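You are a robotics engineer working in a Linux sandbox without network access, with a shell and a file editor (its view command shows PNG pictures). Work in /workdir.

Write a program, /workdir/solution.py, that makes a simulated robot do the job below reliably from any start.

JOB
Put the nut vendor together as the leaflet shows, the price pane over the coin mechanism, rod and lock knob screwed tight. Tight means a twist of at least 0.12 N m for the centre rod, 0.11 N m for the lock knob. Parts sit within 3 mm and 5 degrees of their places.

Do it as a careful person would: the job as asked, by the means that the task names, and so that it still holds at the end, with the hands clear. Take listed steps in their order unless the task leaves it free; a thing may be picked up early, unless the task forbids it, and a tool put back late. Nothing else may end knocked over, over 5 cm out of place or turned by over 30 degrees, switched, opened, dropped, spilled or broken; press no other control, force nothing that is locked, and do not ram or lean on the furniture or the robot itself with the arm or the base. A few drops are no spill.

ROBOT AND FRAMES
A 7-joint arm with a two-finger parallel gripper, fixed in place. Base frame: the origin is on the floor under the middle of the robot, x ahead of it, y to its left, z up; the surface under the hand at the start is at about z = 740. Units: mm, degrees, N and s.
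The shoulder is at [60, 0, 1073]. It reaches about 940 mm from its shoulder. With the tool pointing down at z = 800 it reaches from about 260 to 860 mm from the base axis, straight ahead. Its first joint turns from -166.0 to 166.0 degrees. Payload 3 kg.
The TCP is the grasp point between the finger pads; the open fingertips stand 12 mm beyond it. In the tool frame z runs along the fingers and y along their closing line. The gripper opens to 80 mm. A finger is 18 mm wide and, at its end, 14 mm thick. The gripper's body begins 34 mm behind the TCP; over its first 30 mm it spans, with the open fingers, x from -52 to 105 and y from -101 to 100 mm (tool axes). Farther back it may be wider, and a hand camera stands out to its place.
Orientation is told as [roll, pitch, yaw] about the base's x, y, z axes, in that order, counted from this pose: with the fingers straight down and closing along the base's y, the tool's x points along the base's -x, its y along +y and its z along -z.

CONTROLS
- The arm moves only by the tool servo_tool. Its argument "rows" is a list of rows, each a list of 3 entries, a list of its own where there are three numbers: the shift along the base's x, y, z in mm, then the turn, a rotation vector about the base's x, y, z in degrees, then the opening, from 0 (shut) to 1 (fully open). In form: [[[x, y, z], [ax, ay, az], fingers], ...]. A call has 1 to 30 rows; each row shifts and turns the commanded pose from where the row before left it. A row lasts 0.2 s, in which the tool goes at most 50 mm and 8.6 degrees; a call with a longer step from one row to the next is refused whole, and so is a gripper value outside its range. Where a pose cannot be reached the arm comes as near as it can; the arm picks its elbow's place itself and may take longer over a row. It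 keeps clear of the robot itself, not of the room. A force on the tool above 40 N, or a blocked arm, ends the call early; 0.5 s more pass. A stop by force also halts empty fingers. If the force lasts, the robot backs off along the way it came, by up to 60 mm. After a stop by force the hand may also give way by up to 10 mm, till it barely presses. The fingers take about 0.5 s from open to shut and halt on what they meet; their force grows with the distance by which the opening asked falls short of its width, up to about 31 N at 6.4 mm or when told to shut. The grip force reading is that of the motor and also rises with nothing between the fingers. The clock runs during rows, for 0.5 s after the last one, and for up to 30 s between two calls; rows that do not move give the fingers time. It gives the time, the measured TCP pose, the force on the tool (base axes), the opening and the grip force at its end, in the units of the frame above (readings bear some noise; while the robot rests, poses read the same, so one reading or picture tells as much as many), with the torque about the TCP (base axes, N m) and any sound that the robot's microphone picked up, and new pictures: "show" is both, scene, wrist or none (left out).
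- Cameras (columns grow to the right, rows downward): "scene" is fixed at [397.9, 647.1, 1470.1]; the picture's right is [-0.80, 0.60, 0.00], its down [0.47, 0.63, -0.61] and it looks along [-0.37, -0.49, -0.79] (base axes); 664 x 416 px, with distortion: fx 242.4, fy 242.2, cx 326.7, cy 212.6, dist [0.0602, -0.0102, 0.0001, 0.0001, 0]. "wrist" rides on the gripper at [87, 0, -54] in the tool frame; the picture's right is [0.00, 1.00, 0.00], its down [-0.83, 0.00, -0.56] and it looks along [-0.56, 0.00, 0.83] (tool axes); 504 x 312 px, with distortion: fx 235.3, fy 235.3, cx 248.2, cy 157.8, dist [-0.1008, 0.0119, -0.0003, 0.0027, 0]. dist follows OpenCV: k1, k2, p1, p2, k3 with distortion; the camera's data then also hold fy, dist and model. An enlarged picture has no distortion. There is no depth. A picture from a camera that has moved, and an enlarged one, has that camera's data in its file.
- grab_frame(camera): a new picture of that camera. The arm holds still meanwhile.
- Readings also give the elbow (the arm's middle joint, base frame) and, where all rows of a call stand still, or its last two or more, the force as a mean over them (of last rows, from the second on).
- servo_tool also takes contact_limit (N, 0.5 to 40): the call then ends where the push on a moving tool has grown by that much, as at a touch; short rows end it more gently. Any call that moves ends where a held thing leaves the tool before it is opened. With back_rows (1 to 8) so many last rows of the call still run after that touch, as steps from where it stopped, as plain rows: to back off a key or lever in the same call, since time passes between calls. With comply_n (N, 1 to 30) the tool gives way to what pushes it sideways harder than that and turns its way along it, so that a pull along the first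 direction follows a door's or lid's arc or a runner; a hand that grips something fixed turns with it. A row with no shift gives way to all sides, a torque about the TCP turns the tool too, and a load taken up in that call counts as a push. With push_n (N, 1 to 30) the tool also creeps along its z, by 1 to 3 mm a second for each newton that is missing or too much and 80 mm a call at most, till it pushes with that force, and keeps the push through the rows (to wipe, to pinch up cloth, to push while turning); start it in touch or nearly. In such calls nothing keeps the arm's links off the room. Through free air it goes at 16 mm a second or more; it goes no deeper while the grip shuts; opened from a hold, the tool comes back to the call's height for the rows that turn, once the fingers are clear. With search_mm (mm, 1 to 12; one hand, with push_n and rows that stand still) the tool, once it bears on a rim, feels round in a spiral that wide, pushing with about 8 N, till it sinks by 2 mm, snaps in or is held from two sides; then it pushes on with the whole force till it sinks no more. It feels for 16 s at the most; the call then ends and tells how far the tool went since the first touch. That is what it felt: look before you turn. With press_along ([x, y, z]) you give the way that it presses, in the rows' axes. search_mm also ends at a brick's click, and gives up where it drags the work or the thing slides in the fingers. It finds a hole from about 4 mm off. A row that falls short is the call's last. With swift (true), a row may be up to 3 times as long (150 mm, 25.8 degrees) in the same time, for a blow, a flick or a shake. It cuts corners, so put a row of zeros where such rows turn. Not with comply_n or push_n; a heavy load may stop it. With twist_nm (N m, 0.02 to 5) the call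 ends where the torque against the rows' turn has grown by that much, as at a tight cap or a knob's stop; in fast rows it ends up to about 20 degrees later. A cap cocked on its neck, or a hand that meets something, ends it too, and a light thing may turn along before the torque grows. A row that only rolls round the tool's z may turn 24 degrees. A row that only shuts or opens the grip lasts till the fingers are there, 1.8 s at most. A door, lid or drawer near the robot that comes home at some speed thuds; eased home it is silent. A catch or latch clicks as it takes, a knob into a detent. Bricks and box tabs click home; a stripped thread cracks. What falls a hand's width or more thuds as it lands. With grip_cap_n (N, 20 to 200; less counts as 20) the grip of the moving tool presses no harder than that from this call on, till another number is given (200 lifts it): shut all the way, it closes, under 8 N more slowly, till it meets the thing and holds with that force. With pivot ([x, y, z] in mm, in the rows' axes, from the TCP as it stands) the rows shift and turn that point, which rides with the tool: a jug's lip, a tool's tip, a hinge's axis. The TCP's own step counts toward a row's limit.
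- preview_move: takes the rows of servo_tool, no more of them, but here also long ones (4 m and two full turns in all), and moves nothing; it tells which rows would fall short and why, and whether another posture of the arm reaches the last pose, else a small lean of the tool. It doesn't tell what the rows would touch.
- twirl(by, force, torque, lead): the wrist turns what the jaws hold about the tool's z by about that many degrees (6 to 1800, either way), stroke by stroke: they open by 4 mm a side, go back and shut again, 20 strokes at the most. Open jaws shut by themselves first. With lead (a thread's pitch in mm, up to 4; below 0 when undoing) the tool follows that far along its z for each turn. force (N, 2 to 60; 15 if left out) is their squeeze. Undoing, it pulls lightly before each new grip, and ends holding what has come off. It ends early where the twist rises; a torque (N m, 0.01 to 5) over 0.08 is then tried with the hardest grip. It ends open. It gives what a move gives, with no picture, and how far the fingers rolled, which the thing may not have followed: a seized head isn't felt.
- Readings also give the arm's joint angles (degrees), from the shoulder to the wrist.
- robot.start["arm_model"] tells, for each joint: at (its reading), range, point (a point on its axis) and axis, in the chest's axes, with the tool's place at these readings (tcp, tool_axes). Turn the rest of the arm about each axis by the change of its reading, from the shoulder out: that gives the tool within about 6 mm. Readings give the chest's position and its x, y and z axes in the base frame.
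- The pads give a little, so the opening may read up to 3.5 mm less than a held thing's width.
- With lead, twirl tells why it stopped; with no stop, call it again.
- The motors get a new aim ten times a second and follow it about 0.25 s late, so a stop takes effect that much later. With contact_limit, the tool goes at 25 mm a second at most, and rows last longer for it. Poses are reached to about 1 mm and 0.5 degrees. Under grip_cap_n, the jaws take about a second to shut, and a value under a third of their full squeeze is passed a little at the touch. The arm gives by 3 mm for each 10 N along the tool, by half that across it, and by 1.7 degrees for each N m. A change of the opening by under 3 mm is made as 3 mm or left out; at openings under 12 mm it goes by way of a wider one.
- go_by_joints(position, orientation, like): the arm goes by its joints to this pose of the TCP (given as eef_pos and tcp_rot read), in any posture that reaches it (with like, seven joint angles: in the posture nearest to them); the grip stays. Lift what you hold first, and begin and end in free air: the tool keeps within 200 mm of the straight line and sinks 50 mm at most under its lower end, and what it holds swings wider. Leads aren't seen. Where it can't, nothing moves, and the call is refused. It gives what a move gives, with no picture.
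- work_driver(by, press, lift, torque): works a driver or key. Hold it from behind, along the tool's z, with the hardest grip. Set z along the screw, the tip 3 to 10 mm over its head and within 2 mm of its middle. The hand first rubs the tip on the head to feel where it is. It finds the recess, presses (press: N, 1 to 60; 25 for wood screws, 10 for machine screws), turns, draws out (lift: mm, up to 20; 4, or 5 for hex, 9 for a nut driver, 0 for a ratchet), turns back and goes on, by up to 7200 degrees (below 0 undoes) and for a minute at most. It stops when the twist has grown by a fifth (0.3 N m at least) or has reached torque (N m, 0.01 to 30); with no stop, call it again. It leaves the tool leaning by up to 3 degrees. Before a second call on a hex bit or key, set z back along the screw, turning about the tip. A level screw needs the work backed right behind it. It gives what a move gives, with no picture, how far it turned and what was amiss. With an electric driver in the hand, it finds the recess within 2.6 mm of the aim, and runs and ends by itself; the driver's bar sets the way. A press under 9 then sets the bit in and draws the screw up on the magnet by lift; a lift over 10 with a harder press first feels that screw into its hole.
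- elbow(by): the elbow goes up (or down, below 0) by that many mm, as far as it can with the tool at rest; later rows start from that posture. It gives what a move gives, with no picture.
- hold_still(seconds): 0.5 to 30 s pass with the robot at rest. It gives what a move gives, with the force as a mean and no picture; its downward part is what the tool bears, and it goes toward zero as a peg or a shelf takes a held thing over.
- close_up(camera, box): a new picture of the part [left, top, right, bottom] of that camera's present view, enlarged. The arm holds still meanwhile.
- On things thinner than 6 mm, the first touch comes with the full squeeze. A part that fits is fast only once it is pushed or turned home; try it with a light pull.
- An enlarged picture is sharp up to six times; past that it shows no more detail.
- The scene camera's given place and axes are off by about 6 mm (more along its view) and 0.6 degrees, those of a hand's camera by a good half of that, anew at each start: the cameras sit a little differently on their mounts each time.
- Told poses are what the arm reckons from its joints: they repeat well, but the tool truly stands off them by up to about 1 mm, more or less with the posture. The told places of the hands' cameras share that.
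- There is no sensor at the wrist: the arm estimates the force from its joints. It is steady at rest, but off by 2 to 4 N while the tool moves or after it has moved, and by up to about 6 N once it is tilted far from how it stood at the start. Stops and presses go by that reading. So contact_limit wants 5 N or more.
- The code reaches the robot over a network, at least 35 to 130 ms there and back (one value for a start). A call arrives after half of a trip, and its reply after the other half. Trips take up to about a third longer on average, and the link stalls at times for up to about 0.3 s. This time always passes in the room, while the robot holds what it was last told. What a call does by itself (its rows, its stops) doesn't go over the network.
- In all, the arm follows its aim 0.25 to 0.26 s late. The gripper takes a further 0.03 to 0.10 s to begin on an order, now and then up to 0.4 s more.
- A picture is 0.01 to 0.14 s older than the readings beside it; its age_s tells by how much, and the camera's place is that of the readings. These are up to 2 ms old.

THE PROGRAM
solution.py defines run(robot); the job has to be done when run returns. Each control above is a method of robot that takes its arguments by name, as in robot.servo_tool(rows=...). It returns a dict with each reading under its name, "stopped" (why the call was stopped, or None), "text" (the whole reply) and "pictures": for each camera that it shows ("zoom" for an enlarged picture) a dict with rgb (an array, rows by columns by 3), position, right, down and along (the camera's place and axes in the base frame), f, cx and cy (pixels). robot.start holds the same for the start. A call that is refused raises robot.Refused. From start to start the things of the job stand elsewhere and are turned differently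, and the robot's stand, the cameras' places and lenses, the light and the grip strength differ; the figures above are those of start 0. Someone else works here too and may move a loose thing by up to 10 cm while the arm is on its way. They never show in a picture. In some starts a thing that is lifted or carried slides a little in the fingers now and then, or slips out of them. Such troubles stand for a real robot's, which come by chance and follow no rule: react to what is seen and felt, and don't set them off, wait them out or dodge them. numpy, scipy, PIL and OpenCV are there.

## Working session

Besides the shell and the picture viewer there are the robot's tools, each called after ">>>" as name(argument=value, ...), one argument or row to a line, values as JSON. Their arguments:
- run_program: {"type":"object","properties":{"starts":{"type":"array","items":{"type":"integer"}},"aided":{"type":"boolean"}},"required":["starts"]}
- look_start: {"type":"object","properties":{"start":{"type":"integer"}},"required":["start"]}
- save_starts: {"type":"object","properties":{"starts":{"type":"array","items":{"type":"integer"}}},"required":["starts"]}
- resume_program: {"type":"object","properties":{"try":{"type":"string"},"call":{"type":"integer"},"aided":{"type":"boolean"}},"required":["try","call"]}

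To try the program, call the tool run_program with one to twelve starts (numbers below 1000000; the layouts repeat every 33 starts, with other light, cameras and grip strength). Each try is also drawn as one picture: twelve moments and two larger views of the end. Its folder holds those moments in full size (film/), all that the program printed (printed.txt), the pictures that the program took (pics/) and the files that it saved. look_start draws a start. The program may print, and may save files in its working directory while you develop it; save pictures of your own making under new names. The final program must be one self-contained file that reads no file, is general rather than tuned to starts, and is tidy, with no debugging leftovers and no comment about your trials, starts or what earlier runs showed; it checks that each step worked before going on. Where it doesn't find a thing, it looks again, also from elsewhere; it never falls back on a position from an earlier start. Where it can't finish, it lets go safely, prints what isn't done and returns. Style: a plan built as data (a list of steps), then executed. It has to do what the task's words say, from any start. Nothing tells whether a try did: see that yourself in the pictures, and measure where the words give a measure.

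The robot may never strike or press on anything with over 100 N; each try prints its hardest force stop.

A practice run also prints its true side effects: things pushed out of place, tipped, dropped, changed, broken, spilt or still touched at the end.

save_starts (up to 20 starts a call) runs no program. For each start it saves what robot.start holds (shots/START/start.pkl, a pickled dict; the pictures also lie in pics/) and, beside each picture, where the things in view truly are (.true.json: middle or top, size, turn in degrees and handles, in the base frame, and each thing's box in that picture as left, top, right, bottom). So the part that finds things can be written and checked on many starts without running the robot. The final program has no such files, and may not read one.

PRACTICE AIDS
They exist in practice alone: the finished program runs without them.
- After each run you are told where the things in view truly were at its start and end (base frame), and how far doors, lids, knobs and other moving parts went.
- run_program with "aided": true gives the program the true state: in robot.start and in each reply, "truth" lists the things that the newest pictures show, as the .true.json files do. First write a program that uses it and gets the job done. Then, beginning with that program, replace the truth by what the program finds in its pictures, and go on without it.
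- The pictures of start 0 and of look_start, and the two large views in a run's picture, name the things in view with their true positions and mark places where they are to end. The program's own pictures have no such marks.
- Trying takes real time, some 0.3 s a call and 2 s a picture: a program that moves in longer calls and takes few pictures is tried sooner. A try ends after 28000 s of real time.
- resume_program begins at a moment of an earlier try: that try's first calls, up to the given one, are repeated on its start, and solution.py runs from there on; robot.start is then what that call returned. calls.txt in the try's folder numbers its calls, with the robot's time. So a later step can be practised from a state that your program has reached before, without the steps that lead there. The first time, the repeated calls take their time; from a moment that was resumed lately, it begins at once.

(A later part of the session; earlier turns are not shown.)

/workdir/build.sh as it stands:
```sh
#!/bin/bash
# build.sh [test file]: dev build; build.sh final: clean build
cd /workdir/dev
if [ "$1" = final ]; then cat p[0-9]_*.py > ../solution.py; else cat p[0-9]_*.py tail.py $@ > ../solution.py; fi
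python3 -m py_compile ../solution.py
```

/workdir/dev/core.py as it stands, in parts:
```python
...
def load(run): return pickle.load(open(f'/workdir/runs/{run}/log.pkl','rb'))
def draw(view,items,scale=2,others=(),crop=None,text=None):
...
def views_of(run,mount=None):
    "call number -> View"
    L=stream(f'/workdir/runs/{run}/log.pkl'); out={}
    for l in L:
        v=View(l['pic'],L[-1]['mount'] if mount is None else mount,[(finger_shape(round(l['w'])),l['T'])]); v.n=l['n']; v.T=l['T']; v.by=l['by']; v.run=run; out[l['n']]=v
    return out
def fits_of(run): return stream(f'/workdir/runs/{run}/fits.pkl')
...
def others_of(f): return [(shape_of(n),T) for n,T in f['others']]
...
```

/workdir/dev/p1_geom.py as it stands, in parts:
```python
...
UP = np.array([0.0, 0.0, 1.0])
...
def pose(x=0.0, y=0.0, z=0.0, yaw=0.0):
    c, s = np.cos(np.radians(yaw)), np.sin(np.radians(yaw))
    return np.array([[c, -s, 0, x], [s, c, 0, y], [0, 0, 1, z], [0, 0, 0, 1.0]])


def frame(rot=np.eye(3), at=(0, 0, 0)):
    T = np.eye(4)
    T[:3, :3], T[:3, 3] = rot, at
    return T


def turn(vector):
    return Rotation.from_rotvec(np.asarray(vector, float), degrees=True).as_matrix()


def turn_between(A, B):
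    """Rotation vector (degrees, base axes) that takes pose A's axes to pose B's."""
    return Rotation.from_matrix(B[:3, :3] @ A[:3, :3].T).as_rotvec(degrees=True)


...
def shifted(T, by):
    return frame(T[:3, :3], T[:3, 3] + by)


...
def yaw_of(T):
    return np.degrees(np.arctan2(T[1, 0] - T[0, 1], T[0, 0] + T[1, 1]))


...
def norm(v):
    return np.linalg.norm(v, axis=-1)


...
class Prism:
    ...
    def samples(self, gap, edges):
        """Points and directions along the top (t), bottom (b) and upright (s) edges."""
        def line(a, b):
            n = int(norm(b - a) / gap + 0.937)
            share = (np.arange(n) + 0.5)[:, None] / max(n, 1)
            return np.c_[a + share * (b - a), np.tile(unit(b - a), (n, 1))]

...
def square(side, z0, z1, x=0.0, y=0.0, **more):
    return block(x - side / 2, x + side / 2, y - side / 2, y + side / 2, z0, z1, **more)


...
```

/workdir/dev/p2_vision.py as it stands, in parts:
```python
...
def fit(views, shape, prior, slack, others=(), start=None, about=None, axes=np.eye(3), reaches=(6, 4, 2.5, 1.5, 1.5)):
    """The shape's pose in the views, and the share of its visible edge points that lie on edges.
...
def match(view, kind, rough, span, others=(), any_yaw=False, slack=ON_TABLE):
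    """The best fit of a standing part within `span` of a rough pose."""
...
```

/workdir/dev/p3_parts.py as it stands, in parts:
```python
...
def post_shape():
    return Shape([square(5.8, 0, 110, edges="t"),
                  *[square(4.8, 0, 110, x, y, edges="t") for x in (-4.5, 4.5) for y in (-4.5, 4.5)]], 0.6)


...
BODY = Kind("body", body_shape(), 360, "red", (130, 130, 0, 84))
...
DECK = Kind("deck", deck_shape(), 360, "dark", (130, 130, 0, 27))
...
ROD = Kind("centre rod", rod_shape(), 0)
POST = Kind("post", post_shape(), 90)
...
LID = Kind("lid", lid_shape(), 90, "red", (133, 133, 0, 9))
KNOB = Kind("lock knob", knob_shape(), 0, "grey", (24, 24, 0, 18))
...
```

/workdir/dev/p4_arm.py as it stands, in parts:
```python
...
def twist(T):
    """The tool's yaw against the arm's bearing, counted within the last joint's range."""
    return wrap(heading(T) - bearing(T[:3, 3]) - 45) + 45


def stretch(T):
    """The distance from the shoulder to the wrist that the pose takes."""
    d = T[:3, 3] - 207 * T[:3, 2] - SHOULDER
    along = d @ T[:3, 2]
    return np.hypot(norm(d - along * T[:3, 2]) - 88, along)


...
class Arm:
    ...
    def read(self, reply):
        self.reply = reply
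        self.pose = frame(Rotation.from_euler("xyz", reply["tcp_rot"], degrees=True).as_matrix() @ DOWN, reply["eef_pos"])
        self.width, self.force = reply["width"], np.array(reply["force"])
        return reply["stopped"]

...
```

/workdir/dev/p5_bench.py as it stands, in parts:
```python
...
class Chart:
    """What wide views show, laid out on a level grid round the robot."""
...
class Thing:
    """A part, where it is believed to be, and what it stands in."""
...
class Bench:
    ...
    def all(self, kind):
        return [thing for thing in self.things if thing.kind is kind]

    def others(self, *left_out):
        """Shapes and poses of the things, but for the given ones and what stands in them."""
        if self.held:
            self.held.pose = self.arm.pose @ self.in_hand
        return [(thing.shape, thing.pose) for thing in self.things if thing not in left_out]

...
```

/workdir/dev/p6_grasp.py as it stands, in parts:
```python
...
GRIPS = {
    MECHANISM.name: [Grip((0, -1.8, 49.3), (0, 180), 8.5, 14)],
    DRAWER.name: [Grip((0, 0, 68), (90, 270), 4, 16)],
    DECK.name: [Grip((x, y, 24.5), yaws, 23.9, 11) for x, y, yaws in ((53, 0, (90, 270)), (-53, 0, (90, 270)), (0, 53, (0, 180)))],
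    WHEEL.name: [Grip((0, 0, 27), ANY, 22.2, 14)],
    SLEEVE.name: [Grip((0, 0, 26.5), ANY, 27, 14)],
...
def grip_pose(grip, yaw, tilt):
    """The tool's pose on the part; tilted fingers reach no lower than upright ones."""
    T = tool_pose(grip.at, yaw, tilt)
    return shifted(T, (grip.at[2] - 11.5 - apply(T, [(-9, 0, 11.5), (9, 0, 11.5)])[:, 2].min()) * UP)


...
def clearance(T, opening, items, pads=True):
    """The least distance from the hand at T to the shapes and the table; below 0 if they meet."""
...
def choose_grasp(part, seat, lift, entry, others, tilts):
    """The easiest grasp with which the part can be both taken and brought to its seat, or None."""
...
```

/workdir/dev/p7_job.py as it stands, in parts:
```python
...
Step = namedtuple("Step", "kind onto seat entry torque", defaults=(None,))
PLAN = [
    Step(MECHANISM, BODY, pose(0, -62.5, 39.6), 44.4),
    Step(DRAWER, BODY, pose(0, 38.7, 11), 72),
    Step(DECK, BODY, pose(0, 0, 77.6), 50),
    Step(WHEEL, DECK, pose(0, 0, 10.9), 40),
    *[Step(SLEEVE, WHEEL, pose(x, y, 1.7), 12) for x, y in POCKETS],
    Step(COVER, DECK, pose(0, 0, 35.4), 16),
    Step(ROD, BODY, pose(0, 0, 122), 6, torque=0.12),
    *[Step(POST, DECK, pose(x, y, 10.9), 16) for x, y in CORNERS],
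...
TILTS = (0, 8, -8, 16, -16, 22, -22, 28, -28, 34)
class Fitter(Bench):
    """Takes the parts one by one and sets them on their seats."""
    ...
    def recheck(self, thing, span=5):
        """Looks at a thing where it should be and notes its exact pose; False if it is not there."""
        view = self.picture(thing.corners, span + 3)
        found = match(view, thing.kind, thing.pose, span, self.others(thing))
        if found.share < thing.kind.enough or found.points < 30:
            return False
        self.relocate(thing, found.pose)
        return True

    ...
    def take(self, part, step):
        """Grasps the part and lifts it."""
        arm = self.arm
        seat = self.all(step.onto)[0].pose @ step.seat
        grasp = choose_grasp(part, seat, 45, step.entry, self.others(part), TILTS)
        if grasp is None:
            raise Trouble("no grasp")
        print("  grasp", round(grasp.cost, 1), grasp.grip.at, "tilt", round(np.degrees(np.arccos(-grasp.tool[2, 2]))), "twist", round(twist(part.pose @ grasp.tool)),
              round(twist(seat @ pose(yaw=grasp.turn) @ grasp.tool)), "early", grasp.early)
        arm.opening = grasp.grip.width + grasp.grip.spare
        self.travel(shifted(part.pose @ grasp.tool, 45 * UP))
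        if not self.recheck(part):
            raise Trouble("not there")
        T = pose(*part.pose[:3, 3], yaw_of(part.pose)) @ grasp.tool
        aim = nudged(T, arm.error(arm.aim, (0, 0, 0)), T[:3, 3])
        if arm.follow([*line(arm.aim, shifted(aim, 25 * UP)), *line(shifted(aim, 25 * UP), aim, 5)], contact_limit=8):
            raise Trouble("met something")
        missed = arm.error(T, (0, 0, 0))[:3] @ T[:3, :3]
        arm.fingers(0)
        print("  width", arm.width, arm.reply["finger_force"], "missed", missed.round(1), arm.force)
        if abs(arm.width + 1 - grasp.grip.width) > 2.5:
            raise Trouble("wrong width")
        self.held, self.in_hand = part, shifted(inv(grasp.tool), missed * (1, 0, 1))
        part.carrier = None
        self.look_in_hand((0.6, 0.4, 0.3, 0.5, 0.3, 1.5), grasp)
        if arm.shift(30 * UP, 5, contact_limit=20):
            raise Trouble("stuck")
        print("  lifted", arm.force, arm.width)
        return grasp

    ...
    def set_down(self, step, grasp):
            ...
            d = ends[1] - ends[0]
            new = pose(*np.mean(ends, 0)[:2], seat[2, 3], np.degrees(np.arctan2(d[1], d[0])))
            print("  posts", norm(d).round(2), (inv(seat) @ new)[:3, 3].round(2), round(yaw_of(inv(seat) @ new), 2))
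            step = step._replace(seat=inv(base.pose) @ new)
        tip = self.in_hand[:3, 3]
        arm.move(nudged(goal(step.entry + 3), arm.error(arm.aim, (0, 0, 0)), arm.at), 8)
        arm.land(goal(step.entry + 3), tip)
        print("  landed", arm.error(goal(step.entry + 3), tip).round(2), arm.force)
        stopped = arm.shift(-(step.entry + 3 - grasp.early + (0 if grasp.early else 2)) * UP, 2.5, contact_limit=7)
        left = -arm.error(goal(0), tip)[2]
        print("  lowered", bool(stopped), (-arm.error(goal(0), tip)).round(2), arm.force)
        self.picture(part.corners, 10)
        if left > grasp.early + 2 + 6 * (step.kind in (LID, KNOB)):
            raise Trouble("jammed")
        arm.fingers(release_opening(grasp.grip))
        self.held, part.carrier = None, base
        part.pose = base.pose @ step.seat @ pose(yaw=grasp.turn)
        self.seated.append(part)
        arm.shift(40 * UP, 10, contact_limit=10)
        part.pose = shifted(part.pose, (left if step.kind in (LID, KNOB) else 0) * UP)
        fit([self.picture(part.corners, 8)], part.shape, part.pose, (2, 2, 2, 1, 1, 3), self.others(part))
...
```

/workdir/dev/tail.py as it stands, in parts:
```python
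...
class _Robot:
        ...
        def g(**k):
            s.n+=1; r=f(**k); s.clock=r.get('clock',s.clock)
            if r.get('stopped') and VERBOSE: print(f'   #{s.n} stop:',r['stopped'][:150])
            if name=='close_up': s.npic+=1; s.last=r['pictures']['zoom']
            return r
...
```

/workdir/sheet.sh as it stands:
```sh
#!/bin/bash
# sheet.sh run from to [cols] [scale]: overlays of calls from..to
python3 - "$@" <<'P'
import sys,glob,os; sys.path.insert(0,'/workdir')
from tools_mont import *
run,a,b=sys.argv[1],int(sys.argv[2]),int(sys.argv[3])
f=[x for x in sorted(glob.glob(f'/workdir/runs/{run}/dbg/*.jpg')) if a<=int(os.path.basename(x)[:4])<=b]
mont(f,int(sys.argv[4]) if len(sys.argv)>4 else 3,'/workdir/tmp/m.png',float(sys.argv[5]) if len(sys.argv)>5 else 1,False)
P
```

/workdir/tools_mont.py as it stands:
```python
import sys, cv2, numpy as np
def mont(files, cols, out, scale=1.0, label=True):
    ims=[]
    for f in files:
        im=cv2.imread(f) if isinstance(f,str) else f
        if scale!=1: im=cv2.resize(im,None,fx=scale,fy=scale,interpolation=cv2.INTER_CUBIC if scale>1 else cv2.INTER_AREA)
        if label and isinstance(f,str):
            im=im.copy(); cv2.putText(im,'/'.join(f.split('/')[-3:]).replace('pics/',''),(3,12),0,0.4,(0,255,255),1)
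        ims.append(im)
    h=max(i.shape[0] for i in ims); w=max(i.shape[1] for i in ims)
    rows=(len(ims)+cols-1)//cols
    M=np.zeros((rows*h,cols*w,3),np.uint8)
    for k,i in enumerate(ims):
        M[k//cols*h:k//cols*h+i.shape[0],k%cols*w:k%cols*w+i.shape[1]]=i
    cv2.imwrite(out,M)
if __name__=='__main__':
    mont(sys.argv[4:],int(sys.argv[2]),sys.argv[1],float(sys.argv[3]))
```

View /workdir/tmp/m.png

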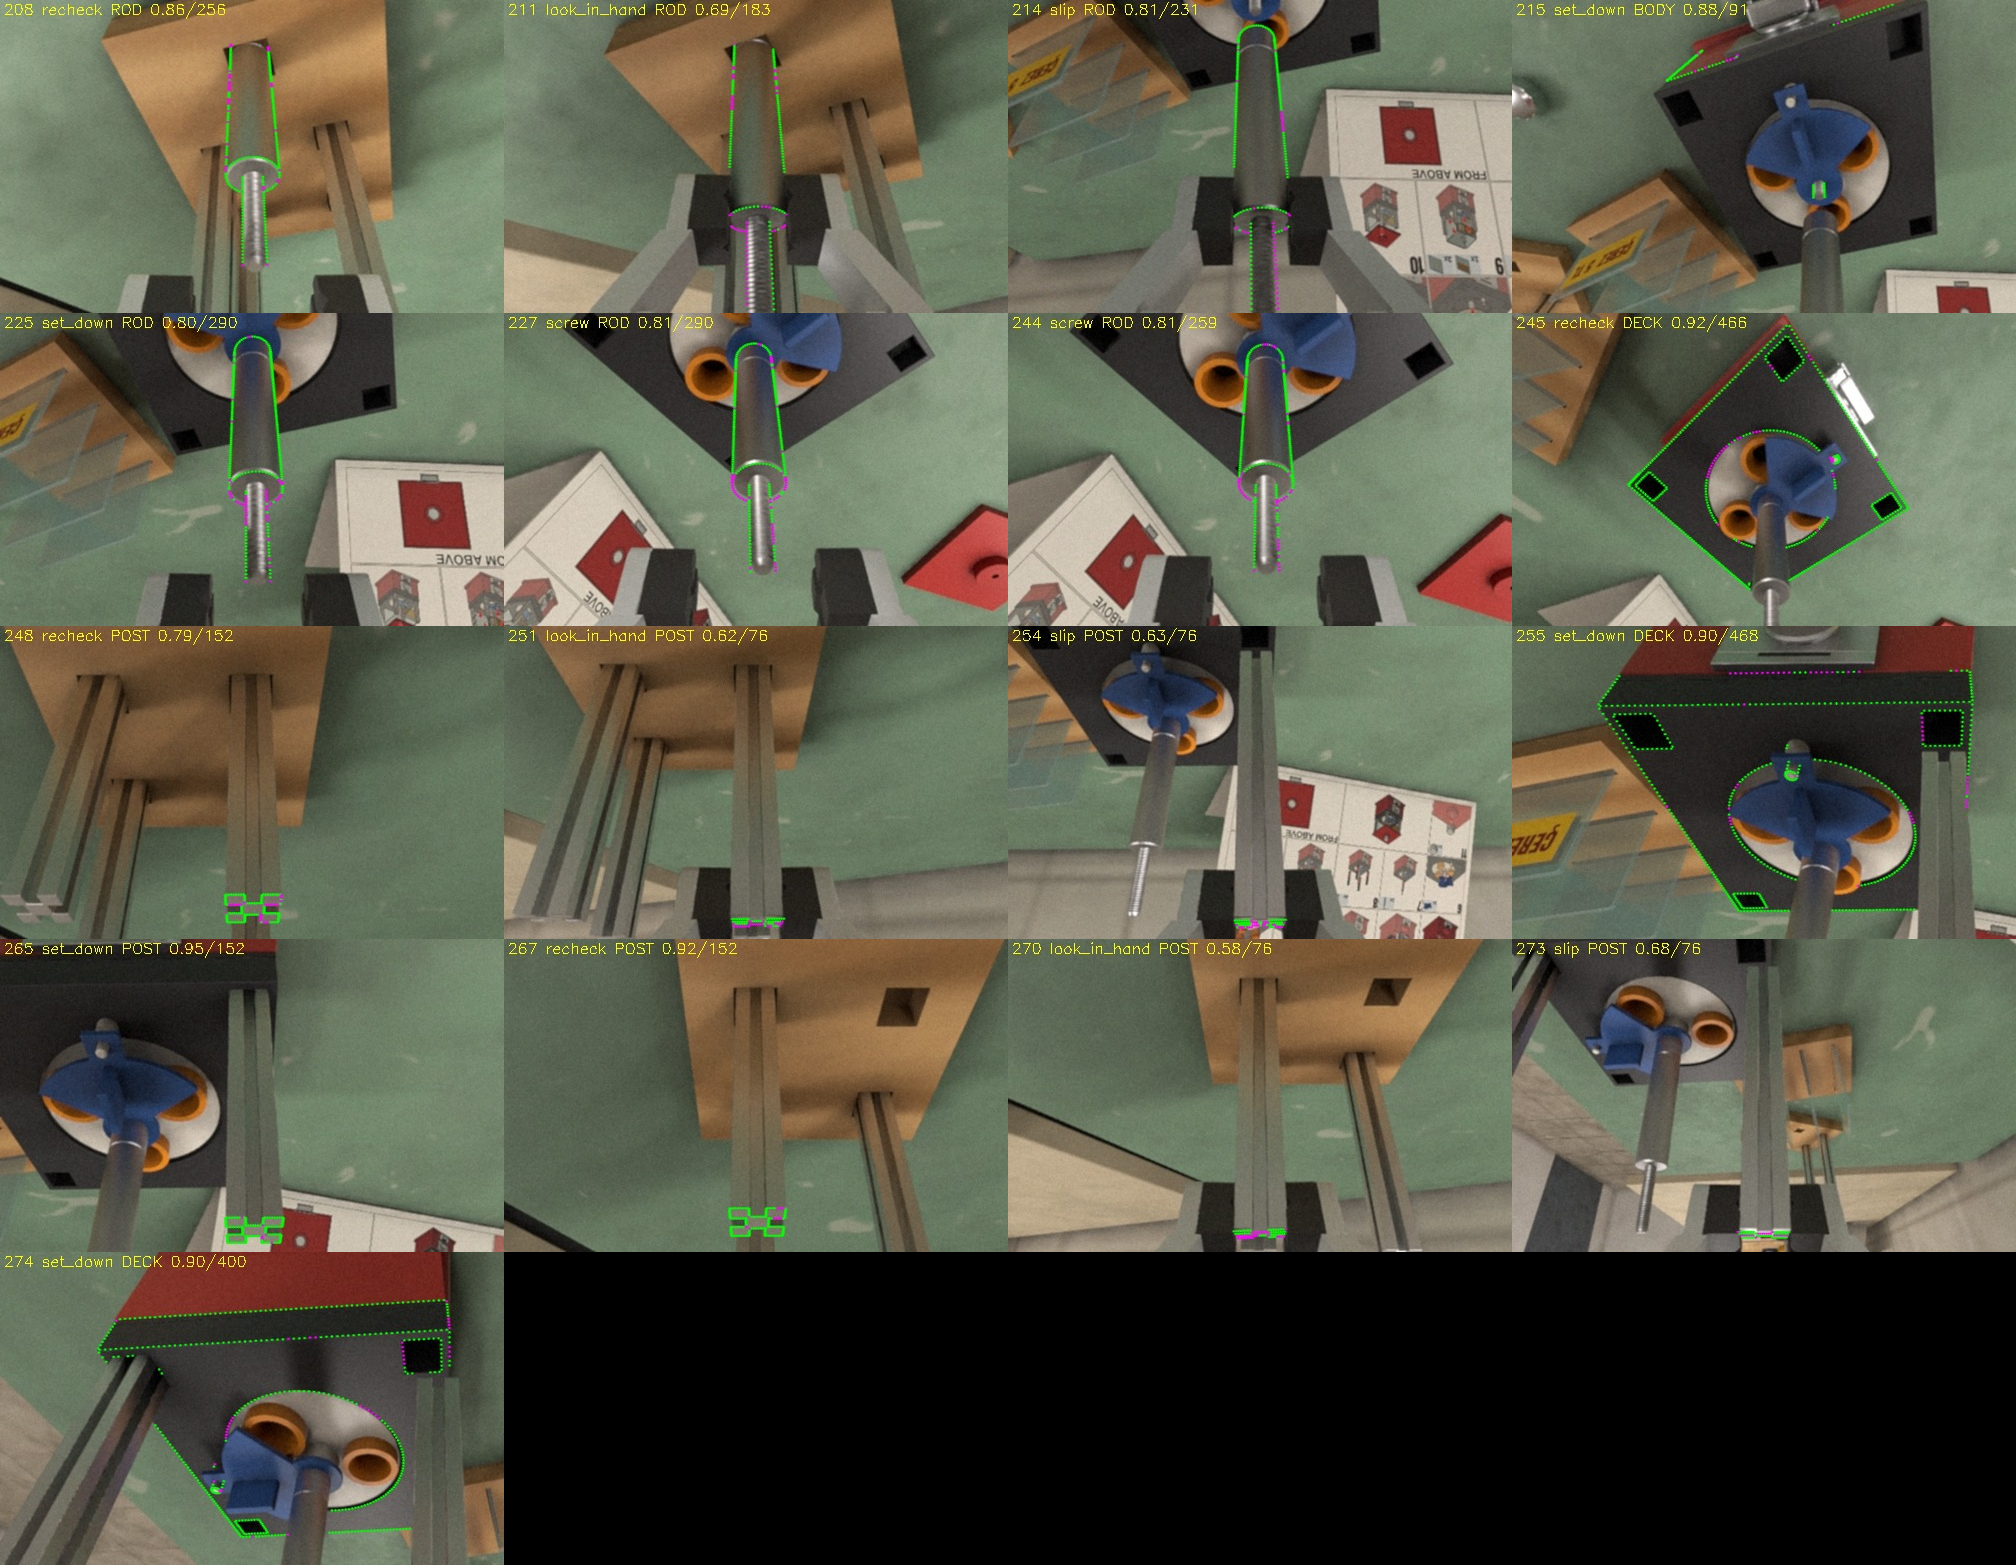

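```bash
cd /workdir
python3 - <<'P'
s=open('dev/p3_parts.py').read()
s=s.replace('''*[square(4.8, 0, 110, x, y, edges="t") for x in (-4.5, 4.5) for y in (-4.5, 4.5)]], 0.6)''','''*[square(4.8, 0, 110, x, y) for x in (-4.5, 4.5) for y in (-4.5, 4.5)]], 0.6)''')
open('dev/p3_parts.py','w').write(s)
s=open('dev/p1_geom.py').read()
s=s.replace('''        def line(a, b):
            n = int(norm(b - a) / gap + 0.937)''','''        def line(a, b):
            n = min(int(norm(b - a) / gap + 0.937), 70 if a[2] == b[2] else 40)''')
open('dev/p1_geom.py','w').write(s)
s=open('dev/p7_job.py').read()
s=s.replace('"tilt", round(np.degrees(np.arccos(-grasp.tool[2, 2])))','"tilt", round(np.degrees(np.arcsin(grasp.tool[2, 0])))')
s=s.replace("Step(ROD, BODY, pose(0, 0, 122)","Step(ROD, BODY, pose(0, 0, 121.7)")
open('dev/p7_job.py','w').write(s)
P
sed -n 244,248p runs/018_start3/calls.txt; ls runs/018_start3; echo /workdir/runs/018_start3/state9.pkl > resume.txt; ./build.sh t_job.py
cat > tmp/a.py <<'P'
exec(open('/workdir/dev/core.py').read())
V=views_of('018_start3'); ims=[]
for f in fits_of('018_start3'):
    if f['name']=='POST':
        v=V[f['n'][0]]; pr=f['prior']
        r=fit([v],POST.shape,pr,(1,1,0.5,1,1,2),others_of(f),about=np.array([0,0,107.]))
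        print(f['n'],f['tag'],round(r.share,2),r.points,r.pose[:3,3]-pr[:3,3],turn_between(pr,r.pose))
        ims.append(draw(v,[(POST.shape,r.pose)],1,others_of(f),text=str(f['n'])))
import cv2
while len(ims)%4: ims.append(ims[0]*0)
cv2.imwrite('/workdir/tmp/m.png',np.vstack([np.hstack(ims[i:i+4]) for i in range(0,len(ims),4)]))
P
python3 tmp/a.py
```

```text
244 545.2 s close_up
245 545.4 s close_up
246 546.8 s elbow
247 551.8 s servo_tool
248 551.9 s close_up
calls.txt
dbg
film
film.png
fits.pkl
log.pkl
pics
printed.txt
solution.py
state10.pkl
state8.pkl
state9.pkl
[248] recheck 0.88 302 [0.11 0.44 0.42] [ 0.27 -0.54 -0.06]
[251] look_in_hand 0.82 211 [-2.96 -1.62 -0.28] [-0.81  2.01 -0.7 ]
[254] slip 0.87 268 [-0.02  0.2  -0.02] [ 0.24 -0.09 -0.26]
[265] set_down 0.96 298 [-1.89 -1.78  1.09] [-0.8   0.84 -0.68]
[267] recheck 0.92 298 [0.   0.34 0.31] [ 0.34 -0.62 -0.04]
[270] look_in_hand 0.79 212 [-3.09 -0.54  0.08] [-0.33  2.09 -0.76]
[273] slip 0.44 262 [-1.32  0.1  -0.01] [-0.63  0.77 -0.79]
```

View /workdir/tmp/m.png

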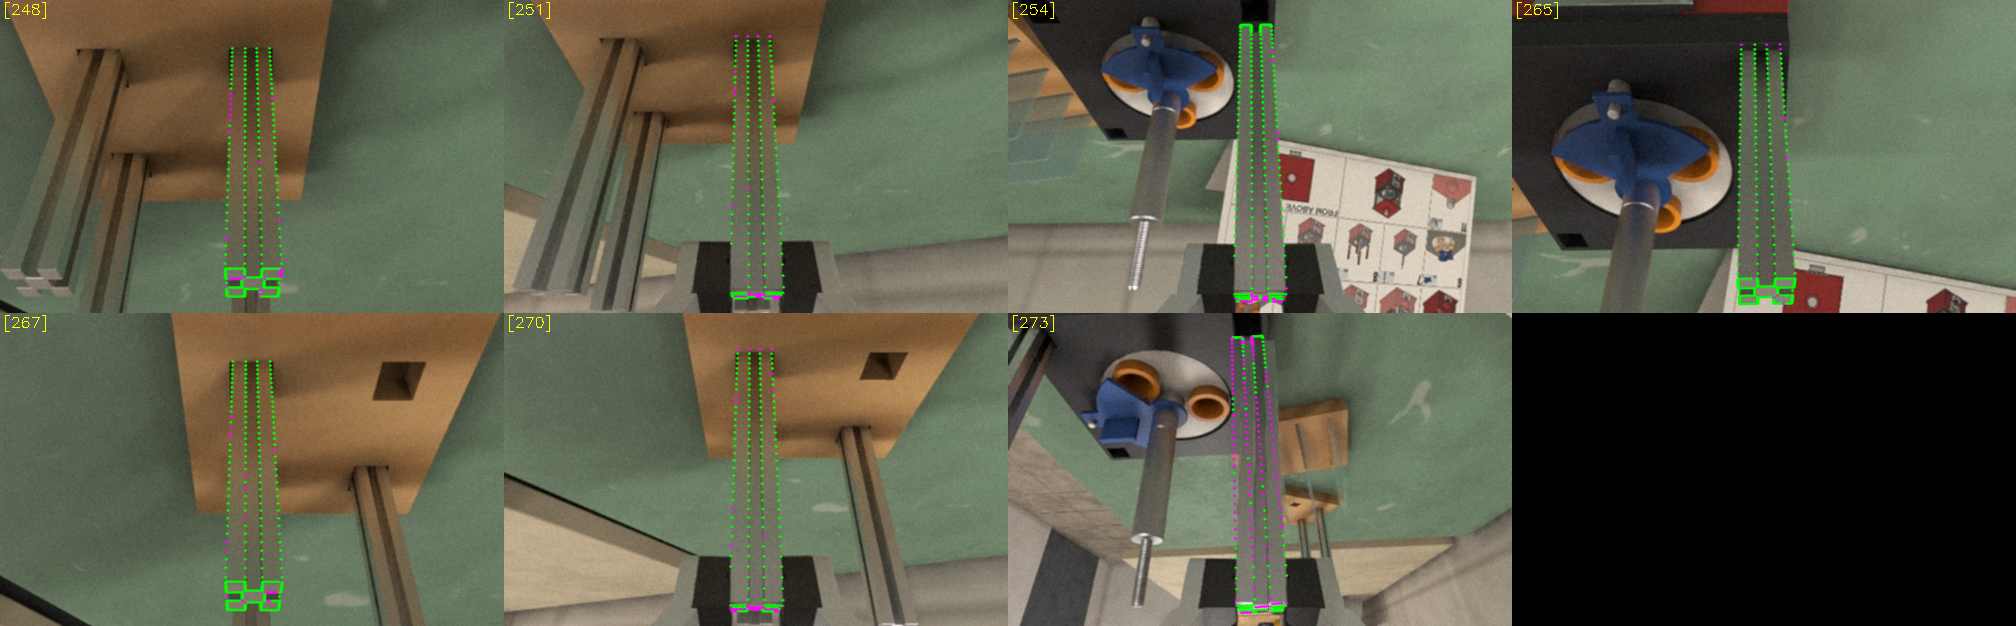

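```bash
cd /workdir && sed -i 's/self.look_in_hand((0.6, 0.4, 0.3, 0.5, 0.3, 1.5), grasp)/self.look_in_hand((0.6, 0.4, 0.3, 0.5, 0.05, 1.0), grasp)/' dev/p7_job.py && ./build.sh t_job.py
```

```text
(no output)
```

>>> resume_program(
  try="018_start3",
  call=246,
  aided=true,
)

```text
start 3: the program ran to its end; ended at 654 s after 66 calls; force stops 0; side effects: none; picture: runs/019_start3/film.png
truly, at the start (base frame, mm): coin drawer middle [550.0, 66.0, 775.0], turned 151.0 degrees; coin mechanism middle [444.0, 221.0, 762.0], turned 15.0 degrees; hopper deck middle [408.0, 525.0, 761.0], turned -39.0 degrees; portion wheel middle [343.0, 383.0, 752.0], turned -45.0 degrees; portion sleeve middle [118.0, 498.0, 750.0], turned 170.0 degrees; portion sleeve middle [383.0, 316.0, 750.0], turned 134.0 degrees; portion sleeve middle [72.0, 561.0, 750.0], turned 107.0 degrees; chute cover middle [231.0, 417.0, 750.0], turned 114.0 degrees; corner post middle [872.0, 157.0, 800.0], turned -74.0 degrees; corner post middle [887.0, 103.0, 800.0], turned -74.0 degrees; corner post middle [920.0, 171.0, 800.0], turned -74.0 degrees; corner post middle [935.0, 118.0, 800.0], turned -74.0 degrees; clear pane middle [766.0, 311.0, 791.0], turned -34.0 degrees; clear pane middle [746.0, 281.0, 791.0], turned -34.0 degrees; clear pane middle [726.0, 251.0, 791.0], turned -34.0 degrees; price pane middle [706.0, 221.0, 791.0], turned -34.0 degrees
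truly, at the end (base frame, mm): coin mechanism middle [486.0, 287.0, 802.0], turned -45.0 degrees; hopper deck middle [531.0, 332.0, 840.0], turned -45.0 degrees; portion wheel middle [531.0, 332.0, 841.0], turned -45.0 degrees; portion sleeve middle [538.0, 307.0, 841.0], turned -180.0 degrees; portion sleeve middle [506.0, 339.0, 841.0], turned -85.0 degrees; portion sleeve middle [550.0, 350.0, 841.0], turned 51.0 degrees; chute cover middle [517.0, 319.0, 863.0], turned -45.0 degrees; corner post middle [454.0, 332.0, 884.0], turned -45.0 degrees; corner post middle [531.0, 410.0, 884.0], turned -135.0 degrees; corner post middle [531.0, 255.0, 884.0], turned 45.0 degrees; corner post middle [935.0, 118.0, 800.0], turned -74.0 degrees; clear pane middle [766.0, 311.0, 791.0], turned -34.0 degrees; clear pane middle [746.0, 281.0, 791.0], turned -34.0 degrees; clear pane middle [726.0, 251.0, 791.0], turned -34.0 degrees; price pane middle [706.0, 221.0, 791.0], turned -34.0 degrees; vendor lid middle [240.0, 620.0, 751.0], turned 70.0 degrees
6] -73.8 d [-0.59 -0.32  0.43] [ 0.1 -0.  -0.3]
  width 13.5 34.5 missed [0.1 0.2 0. ] [-2.1 -0.3  1.5]
    252 look_in_hand POST 0.93/214 at [872.  155.7 745.1] -73.6 d [-0.27 -0.19 -0.07] [0.  0.  0.1]
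  lifted [-3.3  0.1 -0.5] 13.5
  slip [-0.8  -0.68  0.19] [0.96 0.91 0.65 0.59]
    255 slip POST 0.96/265 at [455.7 332.7 866. ] -44.8 d [1.05 0.09 0.12] [ 0.2 -0.3  0.1]
    256 set_down DECK 0.92/466 at [532.8 332.9 817.6] -44.8 d [ 0.82 -0.11  0.19] [ 0.1 -0.  -0. ]
  landed [ 0.53 -0.34 -0.   -0.22 -0.26 -0.05] [-0.4  0.   1.3]
  lowered False [-0.23  0.54  0.8   0.22  0.26 -0.05] [-2.3 -2.5  5.9]
    268 set_down POST 0.93/298 at [453.  331.2 829.8] -44.9 d [-2.53 -1.48  1.24] [-0.6  0.6 -0.1]
STEP 10 post after call 268 clock 580 real 374
  grasp 10.9 (0, 0, 107) tilt -22 twist 9 -86 early 0
    270 recheck POST 0.94/296 at [888.2 102.7 745.5] -74.2 d [-0.54 -0.31  0.27] [ 0.1  0.  -0.6]
  width 13.5 34.1 missed [-0.1 -0.1 -0.3] [-0.8 -0.2  1.2]
    273 look_in_hand POST 0.93/214 at [887.6 102.7 745.1] -73.9 d [-0.17  0.02 -0.05] [0.1 0.  0.1]
  lifted [-0.6  0.4  0.4] 13.5
  slip [-0.67  0.1   0.91] [0.87 0.94 0.69 0.65]
    276 slip POST 0.94/271 at [533.7 408.8 866.1] -134.9 d [ 0.76 -0.61 -0.59] [-0.8 -0.7 -0.1]
    277 set_down DECK 0.90/450 at [532.1 332.3 817.1] -45.0 d [-0.62 -0.64 -0.58] [ 0.1  0.  -0.2]
  landed [ 0.31 -0.52 -0.11 -0.27 -0.01 -0.1 ] [-1.7  0.   0.3]
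  lowered False [-0.21  0.52  0.41  0.27  0.01  0.1 ] [-1.8 -0.3  5.3]
    289 set_down POST 0.94/294 at [531.8 410.  828.9] -135.3 d [-0.32  0.52  0.88] [-0.2 -0.2 -0.3]
STEP 11 post after call 289 clock 613 real 419
  grasp 15.8 (0, 0, 107) tilt 34 twist 185 -73 early 0
    292 recheck POST 0.77/252 at [920.6 171.  745.1] -72.7 d [-0.2   0.05 -0.11] [0.1 0.  0.8]
  width 13.5 34.2 missed [ 0.3 -0.  -0.7] [-0.6 -0.3  0.9]
    295 look_in_hand POST 0.79/288 at [921.4 171.  745. ] -71.8 d [ 0.42  0.   -0.28] [0. 0. 1.]
  lifted [-0.9 -0.4 -1.4] 13.5
  slip [-1.28  0.14 -0.27] [0.51 0.68 0.52 0.49]
    299 slip POST 0.68/317 at [533.4 254.  865.3] 43.5 d [ 0.94 -0.78 -0.5 ] [ 0.   0.1 -1.5]
    300 set_down DECK 0.88/408 at [531.7 333.3 817.3] -45.0 d [-0.47  0.99  0.23] [-0.   0.1  0. ]
  landed [-0.49  0.03 -0.16  0.22 -0.03 -0.16] [ 0.1 -1.3  1. ]
  lowered False [ 0.55 -0.2   0.35 -0.15  0.1   0.16] [-0.4 -0.5  5.6]
    312 set_down POST 0.75/268 at [532.6 255.6 828.3] 45.2 d [ 0.91 -0.43  0.16] [-0.  -0.4  0.2]
STEP 12 post after call 312 clock 654 real 473
TROUBLE no grasp
```

```bash
cd /workdir && ls runs/019_start3 && cat > dev/off.py <<'P'
exec(open('/workdir/dev/core.py').read())
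for _f in ('p6_grasp','p7_job'): exec(open(f'/workdir/dev/{_f}.py').read())
import time
def state(path):
    d=pickle.load(open(path,'rb')); b=Fitter.__new__(Fitter)
    b.things=[Thing(globals()[n],T) for n,T,_ in d['things']]
    for t,(_,_,c) in zip(b.things,d['things']): t.carrier=None if c is None else b.things[c]
    b.seated=[b.things[i] for i in d['seated']]; b.held=None; b.mount=d['mount']; b.camera=d['camera']; b.chart=Chart([],d['table']); return b
def tilt_of(g): return round(np.degrees(np.arcsin(g.tool[2,0])))
P
cat > tmp/a.py <<'P'
exec(open('/workdir/dev/off.py').read())
b=state('/workdir/runs/019_start3/state12.pkl')
part=[p for p in b.all(POST) if p not in b.seated][0]; st=PLAN[12]; seat=b.all(DECK)[0].pose@st.seat
for yaw in (0,90,180,270):
  for tilt in (-40,-34,-28,28,34,40):
    tool=grip_pose(GRIPS['post'][0],yaw,tilt); T=part.pose@tool
    if stretch(T)<712:
        print(yaw,tilt,'pick',round(twist(T)),round(stretch(T)),round(stretch(shifted(T,45*UP))),round(clearance(T,26,b.others(part)),1), [(round(twist(S)),round(stretch(S)),round(clearance(S,20,b.others(part)),1)) for S in [seat@pose(yaw=k)@tool for k in (0,90,180,270)]])
t=time.time(); print(choose_grasp(part,seat,45,16,b.others(part),TILTS+(-34,40,-40)),time.time()-t)
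P
python3 tmp/a.py
```

```text
calls.txt
dbg
film
film.png
fits.pkl
log.pkl
pics
printed.txt
solution.py
state10.pkl
state11.pkl
state12.pkl
state9.pkl
90 -40 pick 9 695 689 41.9 [(14, 446, np.float64(-10.6)), (104, 603, np.float64(29.7)), (194, 709, np.float64(29.7)), (-76, 537, np.float64(-10.6))]
90 -34 pick 9 703 699 43.1 [(14, 457, np.float64(-11.7)), (104, 596, np.float64(30.3)), (194, 687, np.float64(30.3)), (-76, 538, np.float64(-12.0))]
270 34 pick 189 703 699 68.9 [(194, 457, np.float64(-11.7)), (-76, 596, np.float64(30.3)), (14, 687, np.float64(30.3)), (104, 538, np.float64(-12.0))]
270 40 pick 189 695 689 63.5 [(194, 446, np.float64(-9.2)), (-76, 603, np.float64(29.7)), (14, 709, np.float64(29.7)), (104, 537, np.float64(-9.5))]
Grasp(cost=np.float64(15.90720391098014), grip=Grip(at=(0, 0, 107), yaws=(0, 90, 180, 270), width=13.8, spare=12), tool=array([[ -0.  ,  -1.  ,   0.  ,   0.  ],
       [ -0.83,   0.  ,   0.56,   0.  ],
       [ -0.56,   0.  ,  -0.83, 110.07],
       [  0.  ,   0.  ,   0.  ,   1.  ]]), turn=np.int64(90), early=0) 0.18091845512390137
```

```bash
cd /workdir && sed -i 's/^TILTS = .*/TILTS = (0, 8, -8, 16, -16, 22, -22, 28, -28, 34, -34, 40, -40)/' dev/p7_job.py && echo /workdir/runs/019_start3/state12.pkl > resume.txt && ./build.sh t_job.py
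```

```text
(no output)
```

>>> resume_program(
  try="019_start3",
  call=312,
  aided=true,
)

```text
start 3: the program ran to its end; ended at 685 s after 19 calls; force stops 0; side effects: vd post3 is still touched; picture: runs/020_start3/film.png
truly, at the start (base frame, mm): coin drawer middle [550.0, 66.0, 775.0], turned 151.0 degrees; coin mechanism middle [444.0, 221.0, 762.0], turned 15.0 degrees; hopper deck middle [408.0, 525.0, 761.0], turned -39.0 degrees; portion wheel middle [343.0, 383.0, 752.0], turned -45.0 degrees; portion sleeve middle [118.0, 498.0, 750.0], turned 170.0 degrees; portion sleeve middle [383.0, 316.0, 750.0], turned 134.0 degrees; portion sleeve middle [72.0, 561.0, 750.0], turned 107.0 degrees; chute cover middle [231.0, 417.0, 750.0], turned 114.0 degrees; corner post middle [872.0, 157.0, 800.0], turned -74.0 degrees; corner post middle [887.0, 103.0, 800.0], turned -74.0 degrees; corner post middle [920.0, 171.0, 800.0], turned -74.0 degrees; corner post middle [935.0, 118.0, 800.0], turned -74.0 degrees; clear pane middle [766.0, 311.0, 791.0], turned -34.0 degrees; clear pane middle [746.0, 281.0, 791.0], turned -34.0 degrees; clear pane middle [726.0, 251.0, 791.0], turned -34.0 degrees; price pane middle [706.0, 221.0, 791.0], turned -34.0 degrees
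truly, at the end (base frame, mm): hopper deck middle [530.0, 333.0, 840.0], turned -45.0 degrees; portion wheel middle [530.0, 332.0, 841.0], turned -45.0 degrees; portion sleeve middle [537.0, 307.0, 841.0], turned -180.0 degrees; portion sleeve middle [505.0, 339.0, 841.0], turned -85.0 degrees; portion sleeve middle [549.0, 351.0, 841.0], turned 51.0 degrees; chute cover middle [517.0, 319.0, 863.0], turned -45.0 degrees; corner post middle [453.0, 332.0, 884.0], turned -45.0 degrees; corner post middle [530.0, 410.0, 884.0], turned -135.0 degrees; corner post middle [531.0, 255.0, 884.0], turned 45.0 degrees; corner post middle [607.0, 333.0, 884.0], turned 45.0 degrees; clear pane middle [766.0, 311.0, 791.0], turned -34.0 degrees; clear pane middle [746.0, 281.0, 791.0], turned -34.0 degrees; clear pane middle [726.0, 251.0, 791.0], turned -34.0 degrees; price pane middle [706.0, 221.0, 791.0], turned -34.0 degrees; vendor lid middle [240.0, 620.0, 751.0], turned 70.0 degrees; centre rod middle [530.0, 332.0, 911.0], turned -38.0 degrees
STEP 12 post after call 313 clock 0 real 113
  grasp 15.9 (0, 0, 107) tilt -34 twist 9 104 early 0
    315 recheck POST 0.93/296 at [935.7 116.8 745.2] -74.1 d [-0.99 -0.48 -0.03] [ 0.1 -0.  -0.6]
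  width 13.5 34.1 missed [ 0.  -0.5 -0.6] [-1.9 -0.3 -0.3]
    318 look_in_hand POST 0.91/161 at [935.7 116.8 745.1] -74.1 d [ 0.16 -0.72 -0.24] [-0.1 -0.   0.1]
  lifted [-1.2 -1.  -1. ] 13.5
  slip [ 1.34 -0.16 -0.13] [0.89 0.87 0.79 0.59]
    321 slip POST 0.89/218 at [609.6 332.3 869. ] 45.0 d [ 0.94 -0.73 -0.64] [-0.2 -0.5 -0.1]
    322 set_down DECK 0.85/372 at [531.6 333.4 817.4] -44.9 d [-0.12  0.05  0.1 ] [-0.  -0.1  0.1]
  landed [ 0.23  0.22  0.01  0.24 -0.02  0.37] [-0.4 -1.7  1.6]
   #330 stop: stopped in row 9: the force on the tool changed by as much as was asked; the commanded pose now lies on the row's line, as far along as the tool got
  lowered True [-0.33 -0.32  2.19 -0.24  0.02 -0.37] [-0.9 -1.4  2.7]
TROUBLE jammed
```

```bash
cd /workdir && python3 - <<'P'
import json,glob
seen={}
for f in sorted(glob.glob('shots/*/pics/*.true.json')):
    d=json.load(open(f))
    for t in (d if isinstance(d,list) else d.get('things',d)):
        seen.setdefault(t['name'],[]).append(t)
for k,v in seen.items(): print(k,len(v),v[0],set(tuple(x.get('size',())) for x in v))
P
cat dev/mk.py; ./sheet.sh 019_start3 247 312 5 0.8
```

```text
coin drawer 40 {'name': 'coin drawer', 'centre': [486.0, 70.0, 775.0], 'size': [116.0, 41.0, 70.0], 'yaw': 26.0, 'tilt': 0, 'foot_top_z': [740.0, 810.0], 'box': [178, 229, 219, 268]} {(116.0, 41.0, 70.0)}
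coin mechanism 40 {'name': 'coin mechanism', 'centre': [433.0, 140.0, 762.0], 'size': [60.0, 38.0, 44.0], 'yaw': 10.0, 'tilt': 0, 'foot_top_z': [740.0, 784.0], 'box': [212, 245, 235, 266]} {(60.0, 38.0, 44.0)}
hopper deck 40 {'name': 'hopper deck', 'centre': [479.0, 472.0, 761.0], 'size': [130.0, 130.0, 43.0], 'yaw': 42.0, 'tilt': 0, 'foot_top_z': [740.0, 783.0], 'box': [220, 326, 291, 402]} {(130.0, 130.0, 43.0)}
portion wheel 40 {'name': 'portion wheel', 'centre': [345.0, 214.0, 752.0], 'size': [82.0, 82.0, 24.0], 'yaw': 84.0, 'tilt': 0, 'foot_top_z': [740.0, 764.0], 'box': [247, 247, 273, 272]} {(82.0, 82.0, 24.0)}
portion sleeve 120 {'name': 'portion sleeve', 'centre': [262.0, 326.0, 750.0], 'size': [27.0, 26.0, 21.0], 'yaw': 3.0, 'tilt': 0, 'foot_top_z': [740.0, 761.0], 'box': [295, 264, 304, 274]} {(27.0, 26.0, 21.0)}
chute cover 40 {'name': 'chute cover', 'centre': [307.0, 405.0, 750.0], 'size': [66.0, 65.0, 20.0], 'yaw': -18.0, 'tilt': 0, 'foot_top_z': [740.0, 760.0], 'box': [291, 288, 312, 310]} {(66.0, 65.0, 20.0)}
corner post 160 {'name': 'corner post', 'centre': [755.0, -18.0, 800.0], 'size': [14.0, 14.0, 110.0], 'yaw': -76.0, 'tilt': 0, 'foot_top_z': [745.0, 855.0], 'box': [67, 260, 102, 281]} {(14.0, 14.0, 110.0)}
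clear pane 120 {'name': 'clear pane', 'centre': [792.0, 310.0, 791.0], 'size': [102.0, 3.0, 93.0], 'yaw': -25.0, 'tilt': 2, 'foot_top_z': [745.0, 838.0], 'box': [40, 387, 125, 405]} {(102.0, 3.0, 93.0)}
price pane 40 {'name': 'price pane', 'centre': [746.0, 212.0, 791.0], 'size': [102.0, 3.0, 93.0], 'yaw': -25.0, 'tilt': 2, 'foot_top_z': [745.0, 838.0], 'box': [66, 330, 139, 349]} {(102.0, 3.0, 93.0)}
from core import *
def body(w=130,h=80,wi=120,nw=48,nz=40,cd=12,cz=110,sd=6,sz=128,fl=6,ry0=12,ry1=15,rz=14,pw=142,pz=8):
    return Shape([square(pw,0,pz,edges='b'),square(w,pz,h),square(wi,fl,h,cut=True,edges='t'),block(-nw/2,nw/2,-w/2,-wi/2,nz,h,cut=True),
      block(-wi/2,wi/2,ry0,ry1,fl,rz,edges='t'),disc(cd,fl,cz),disc(sd,cz,sz,edges='s')],gap=2)
def deck(w=130,h=25,b=5,wd=84,wz=12,s=55.5,sw=15,cd=13,dy=-27,dd=20,py=-48.5,pd=8,pz=35,td=4,tz=43):
    return Shape([square(w,b,h),disc(wd,wz,h,cut=True),*[square(sw,10,h,x*s,y*s,cut=True,edges='t') for x in(-1,1) for y in (-1,1)],disc(cd,0,wz,cut=True,edges='t'),disc(dd,0,wz,0,dy,cut=True,edges='t'),
       disc(pd,h,pz,0,py),disc(td,pz,tz,0,py)],gap=2)
def lid(w=134,h=8,b=0,bd=40,bz=20,hd=7.5):
    return Shape([square(w,b,h),disc(bd,h,bz),disc(hd,0,bz,cut=True,edges='t')])
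def wheel(d=82,h=13,hd=22,hz=24,cd=13,r=27,pd=22):
    return Shape([disc(d,0,h),disc(hd,h,hz),disc(cd,0,hz,cut=True,edges='t'),*[disc(pd,0,h,r*np.cos(a),r*np.sin(a),cut=True,edges='t') for a in np.radians([90,210,330])]],gap=1.5)
def sleeve(d=26,h=21,z=13,bd=21,cd=20):
    return Shape([disc(bd,0,z),disc(d,z,h),disc(cd,z,h,cut=True,edges='t')],gap=1)
def cover(t=3,rd=24,hd=7,R=44,half=55,tw=13,ty=-55,py=-48.5,pd=5.4,fw=3,f0=-15,f1=-37,fz=20):
    a=np.radians(-90+np.linspace(-half,half,13))
    return Shape([disc(rd,0,t),Prism(0,t,outline=np.vstack([[0,0],R*np.c_[np.cos(a),np.sin(a)]]),edges='t'),block(-tw/2,tw/2,ty,-40,0,t),block(-fw/2,fw/2,f0,f1,t,fz),disc(hd,0,t,cut=True,edges='t'),disc(pd,0,t,0,py,cut=True,edges='t')],gap=1)
def drawer(l=116,w=41,h=50,t=2,fw=4,fl=37,fz=70):
    return Shape([block(-l/2,l/2,-w/2,w/2,0,h,edges='t'),block(-l/2+t,l/2-t,-w/2+t,w/2-t,2,h,cut=True,edges='t'),block(-fw/2,fw/2,-fl/2,fl/2,h-20,fz)],gap=2)
import inspect
def mkobj(make,T,views,fixed=(),slack=(9,9,.3,.02,.02,9),**d0):
    d={k:float(p.default) for k,p in inspect.signature(make).parameters.items()}; d.update(d0)
    return dict(make=make,dims=d,free=[k for k in d if k not in fixed],T=T,views=views,slack=slack)
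def mech(w=60,h=44,f0=-4,f1=-1.7,cw=49,c1=4.7,r0=4.9,r1=7.5,rw=58,rh=36,bw=36,b1=19,bz0=5,bz1=29,dw=30,d0=-19,dz0=15,dz1=22):
    return Shape([block(-w/2,w/2,f0,f1,0,h,edges='ts'),block(-cw/2,cw/2,f1,c1,0,h,edges='t'),block(-rw/2,rw/2,r0,r1,0,rh,edges='ts'),block(-bw/2,bw/2,r1,b1,bz0,bz1),
      block(-dw/2,dw/2,d0,-7,dz0,dz1,edges='t')],gap=1.2)
def post(w=13.8,g=4.4,c=5.6,h=110):
    a=(w-g)/2; o=(w+g)/4
    return Shape([square(c,0,h,edges='t'),*[square(a,0,h,x*o,y*o,edges='t') for x in(-1,1) for y in(-1,1)]],gap=0.6)
def rod(d=16,h=80,sd=6,sh=110):
    return Shape([disc(d,0,h),disc(sd,h,sh,edges='s')],gap=1)
def prack(w=112,y0=-101,y1=51,h=15,hw=16,hx=28,hy=25,ry=-75,rw=18):
    return Shape([block(-w/2,w/2,y0,y1,0,h),*[square(hw,5,h,x*hx,y*hy,cut=True,edges='t') for x in(-1,1) for y in(-1,1)],square(rw,5,h,0,ry,cut=True,edges='t')],gap=2)
def grack(w=126,l=152,h=15,sl=107,sw=3.6,p=36):
    return Shape([block(-w/2,w/2,-l/2,l/2,0,h),*[block(-sl/2,sl/2,(k-1.5)*p-sw/2,(k-1.5)*p+sw/2,5,h,cut=True,edges='t') for k in range(4)]],gap=2)
def pane(w=102,t=3,h=93):
    return Shape([block(-w/2,w/2,-t/2,t/2,0,h)],gap=2,clear=True)
def knob(d=24,h=17,td=19,tz=20):
    return Shape([disc(d,0,h,edges=''),disc(td,h,tz,edges='t')],gap=0.7)
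```

```bash
cd /workdir && python3 - <<'P'
s=open('dev/p7_job.py').read()
s=s.replace("if left > grasp.early + 2 + 6 *","if left > grasp.early + 4 + 6 *")
s=s.replace("(0 if grasp.early else 2)) * UP","(0 if grasp.early else 8 if step.kind in (LID, KNOB) else 3)) * UP")
s=s.replace('''        found = match(view, thing.kind, thing.pose, span, self.others(thing))
''','''        found = match(view, thing.kind, thing.pose, span, self.others(thing))
        if thing.shape.clear:
            fits = [fit([view], thing.shape, thing.pose @ frame(turn((lean, 0, 0))), (2, 0.7, 0.3, 1, 0.05, 1), self.others(thing), about=np.zeros(3), axes=thing.pose[:3, :3]) for lean in (-4, -2, 0, 2, 4)]
            found = max(fits, key=lambda f: f.share)
''')
s=s.replace('''        T = pose(*part.pose[:3, 3], yaw_of(part.pose)) @ grasp.tool
''','''        T = pose(*part.pose[:3, 3], yaw_of(part.pose)) @ grasp.tool
''')
open('dev/p7_job.py','w').write(s)
P
./build.sh t_job.py
```

```text
(no output)
```

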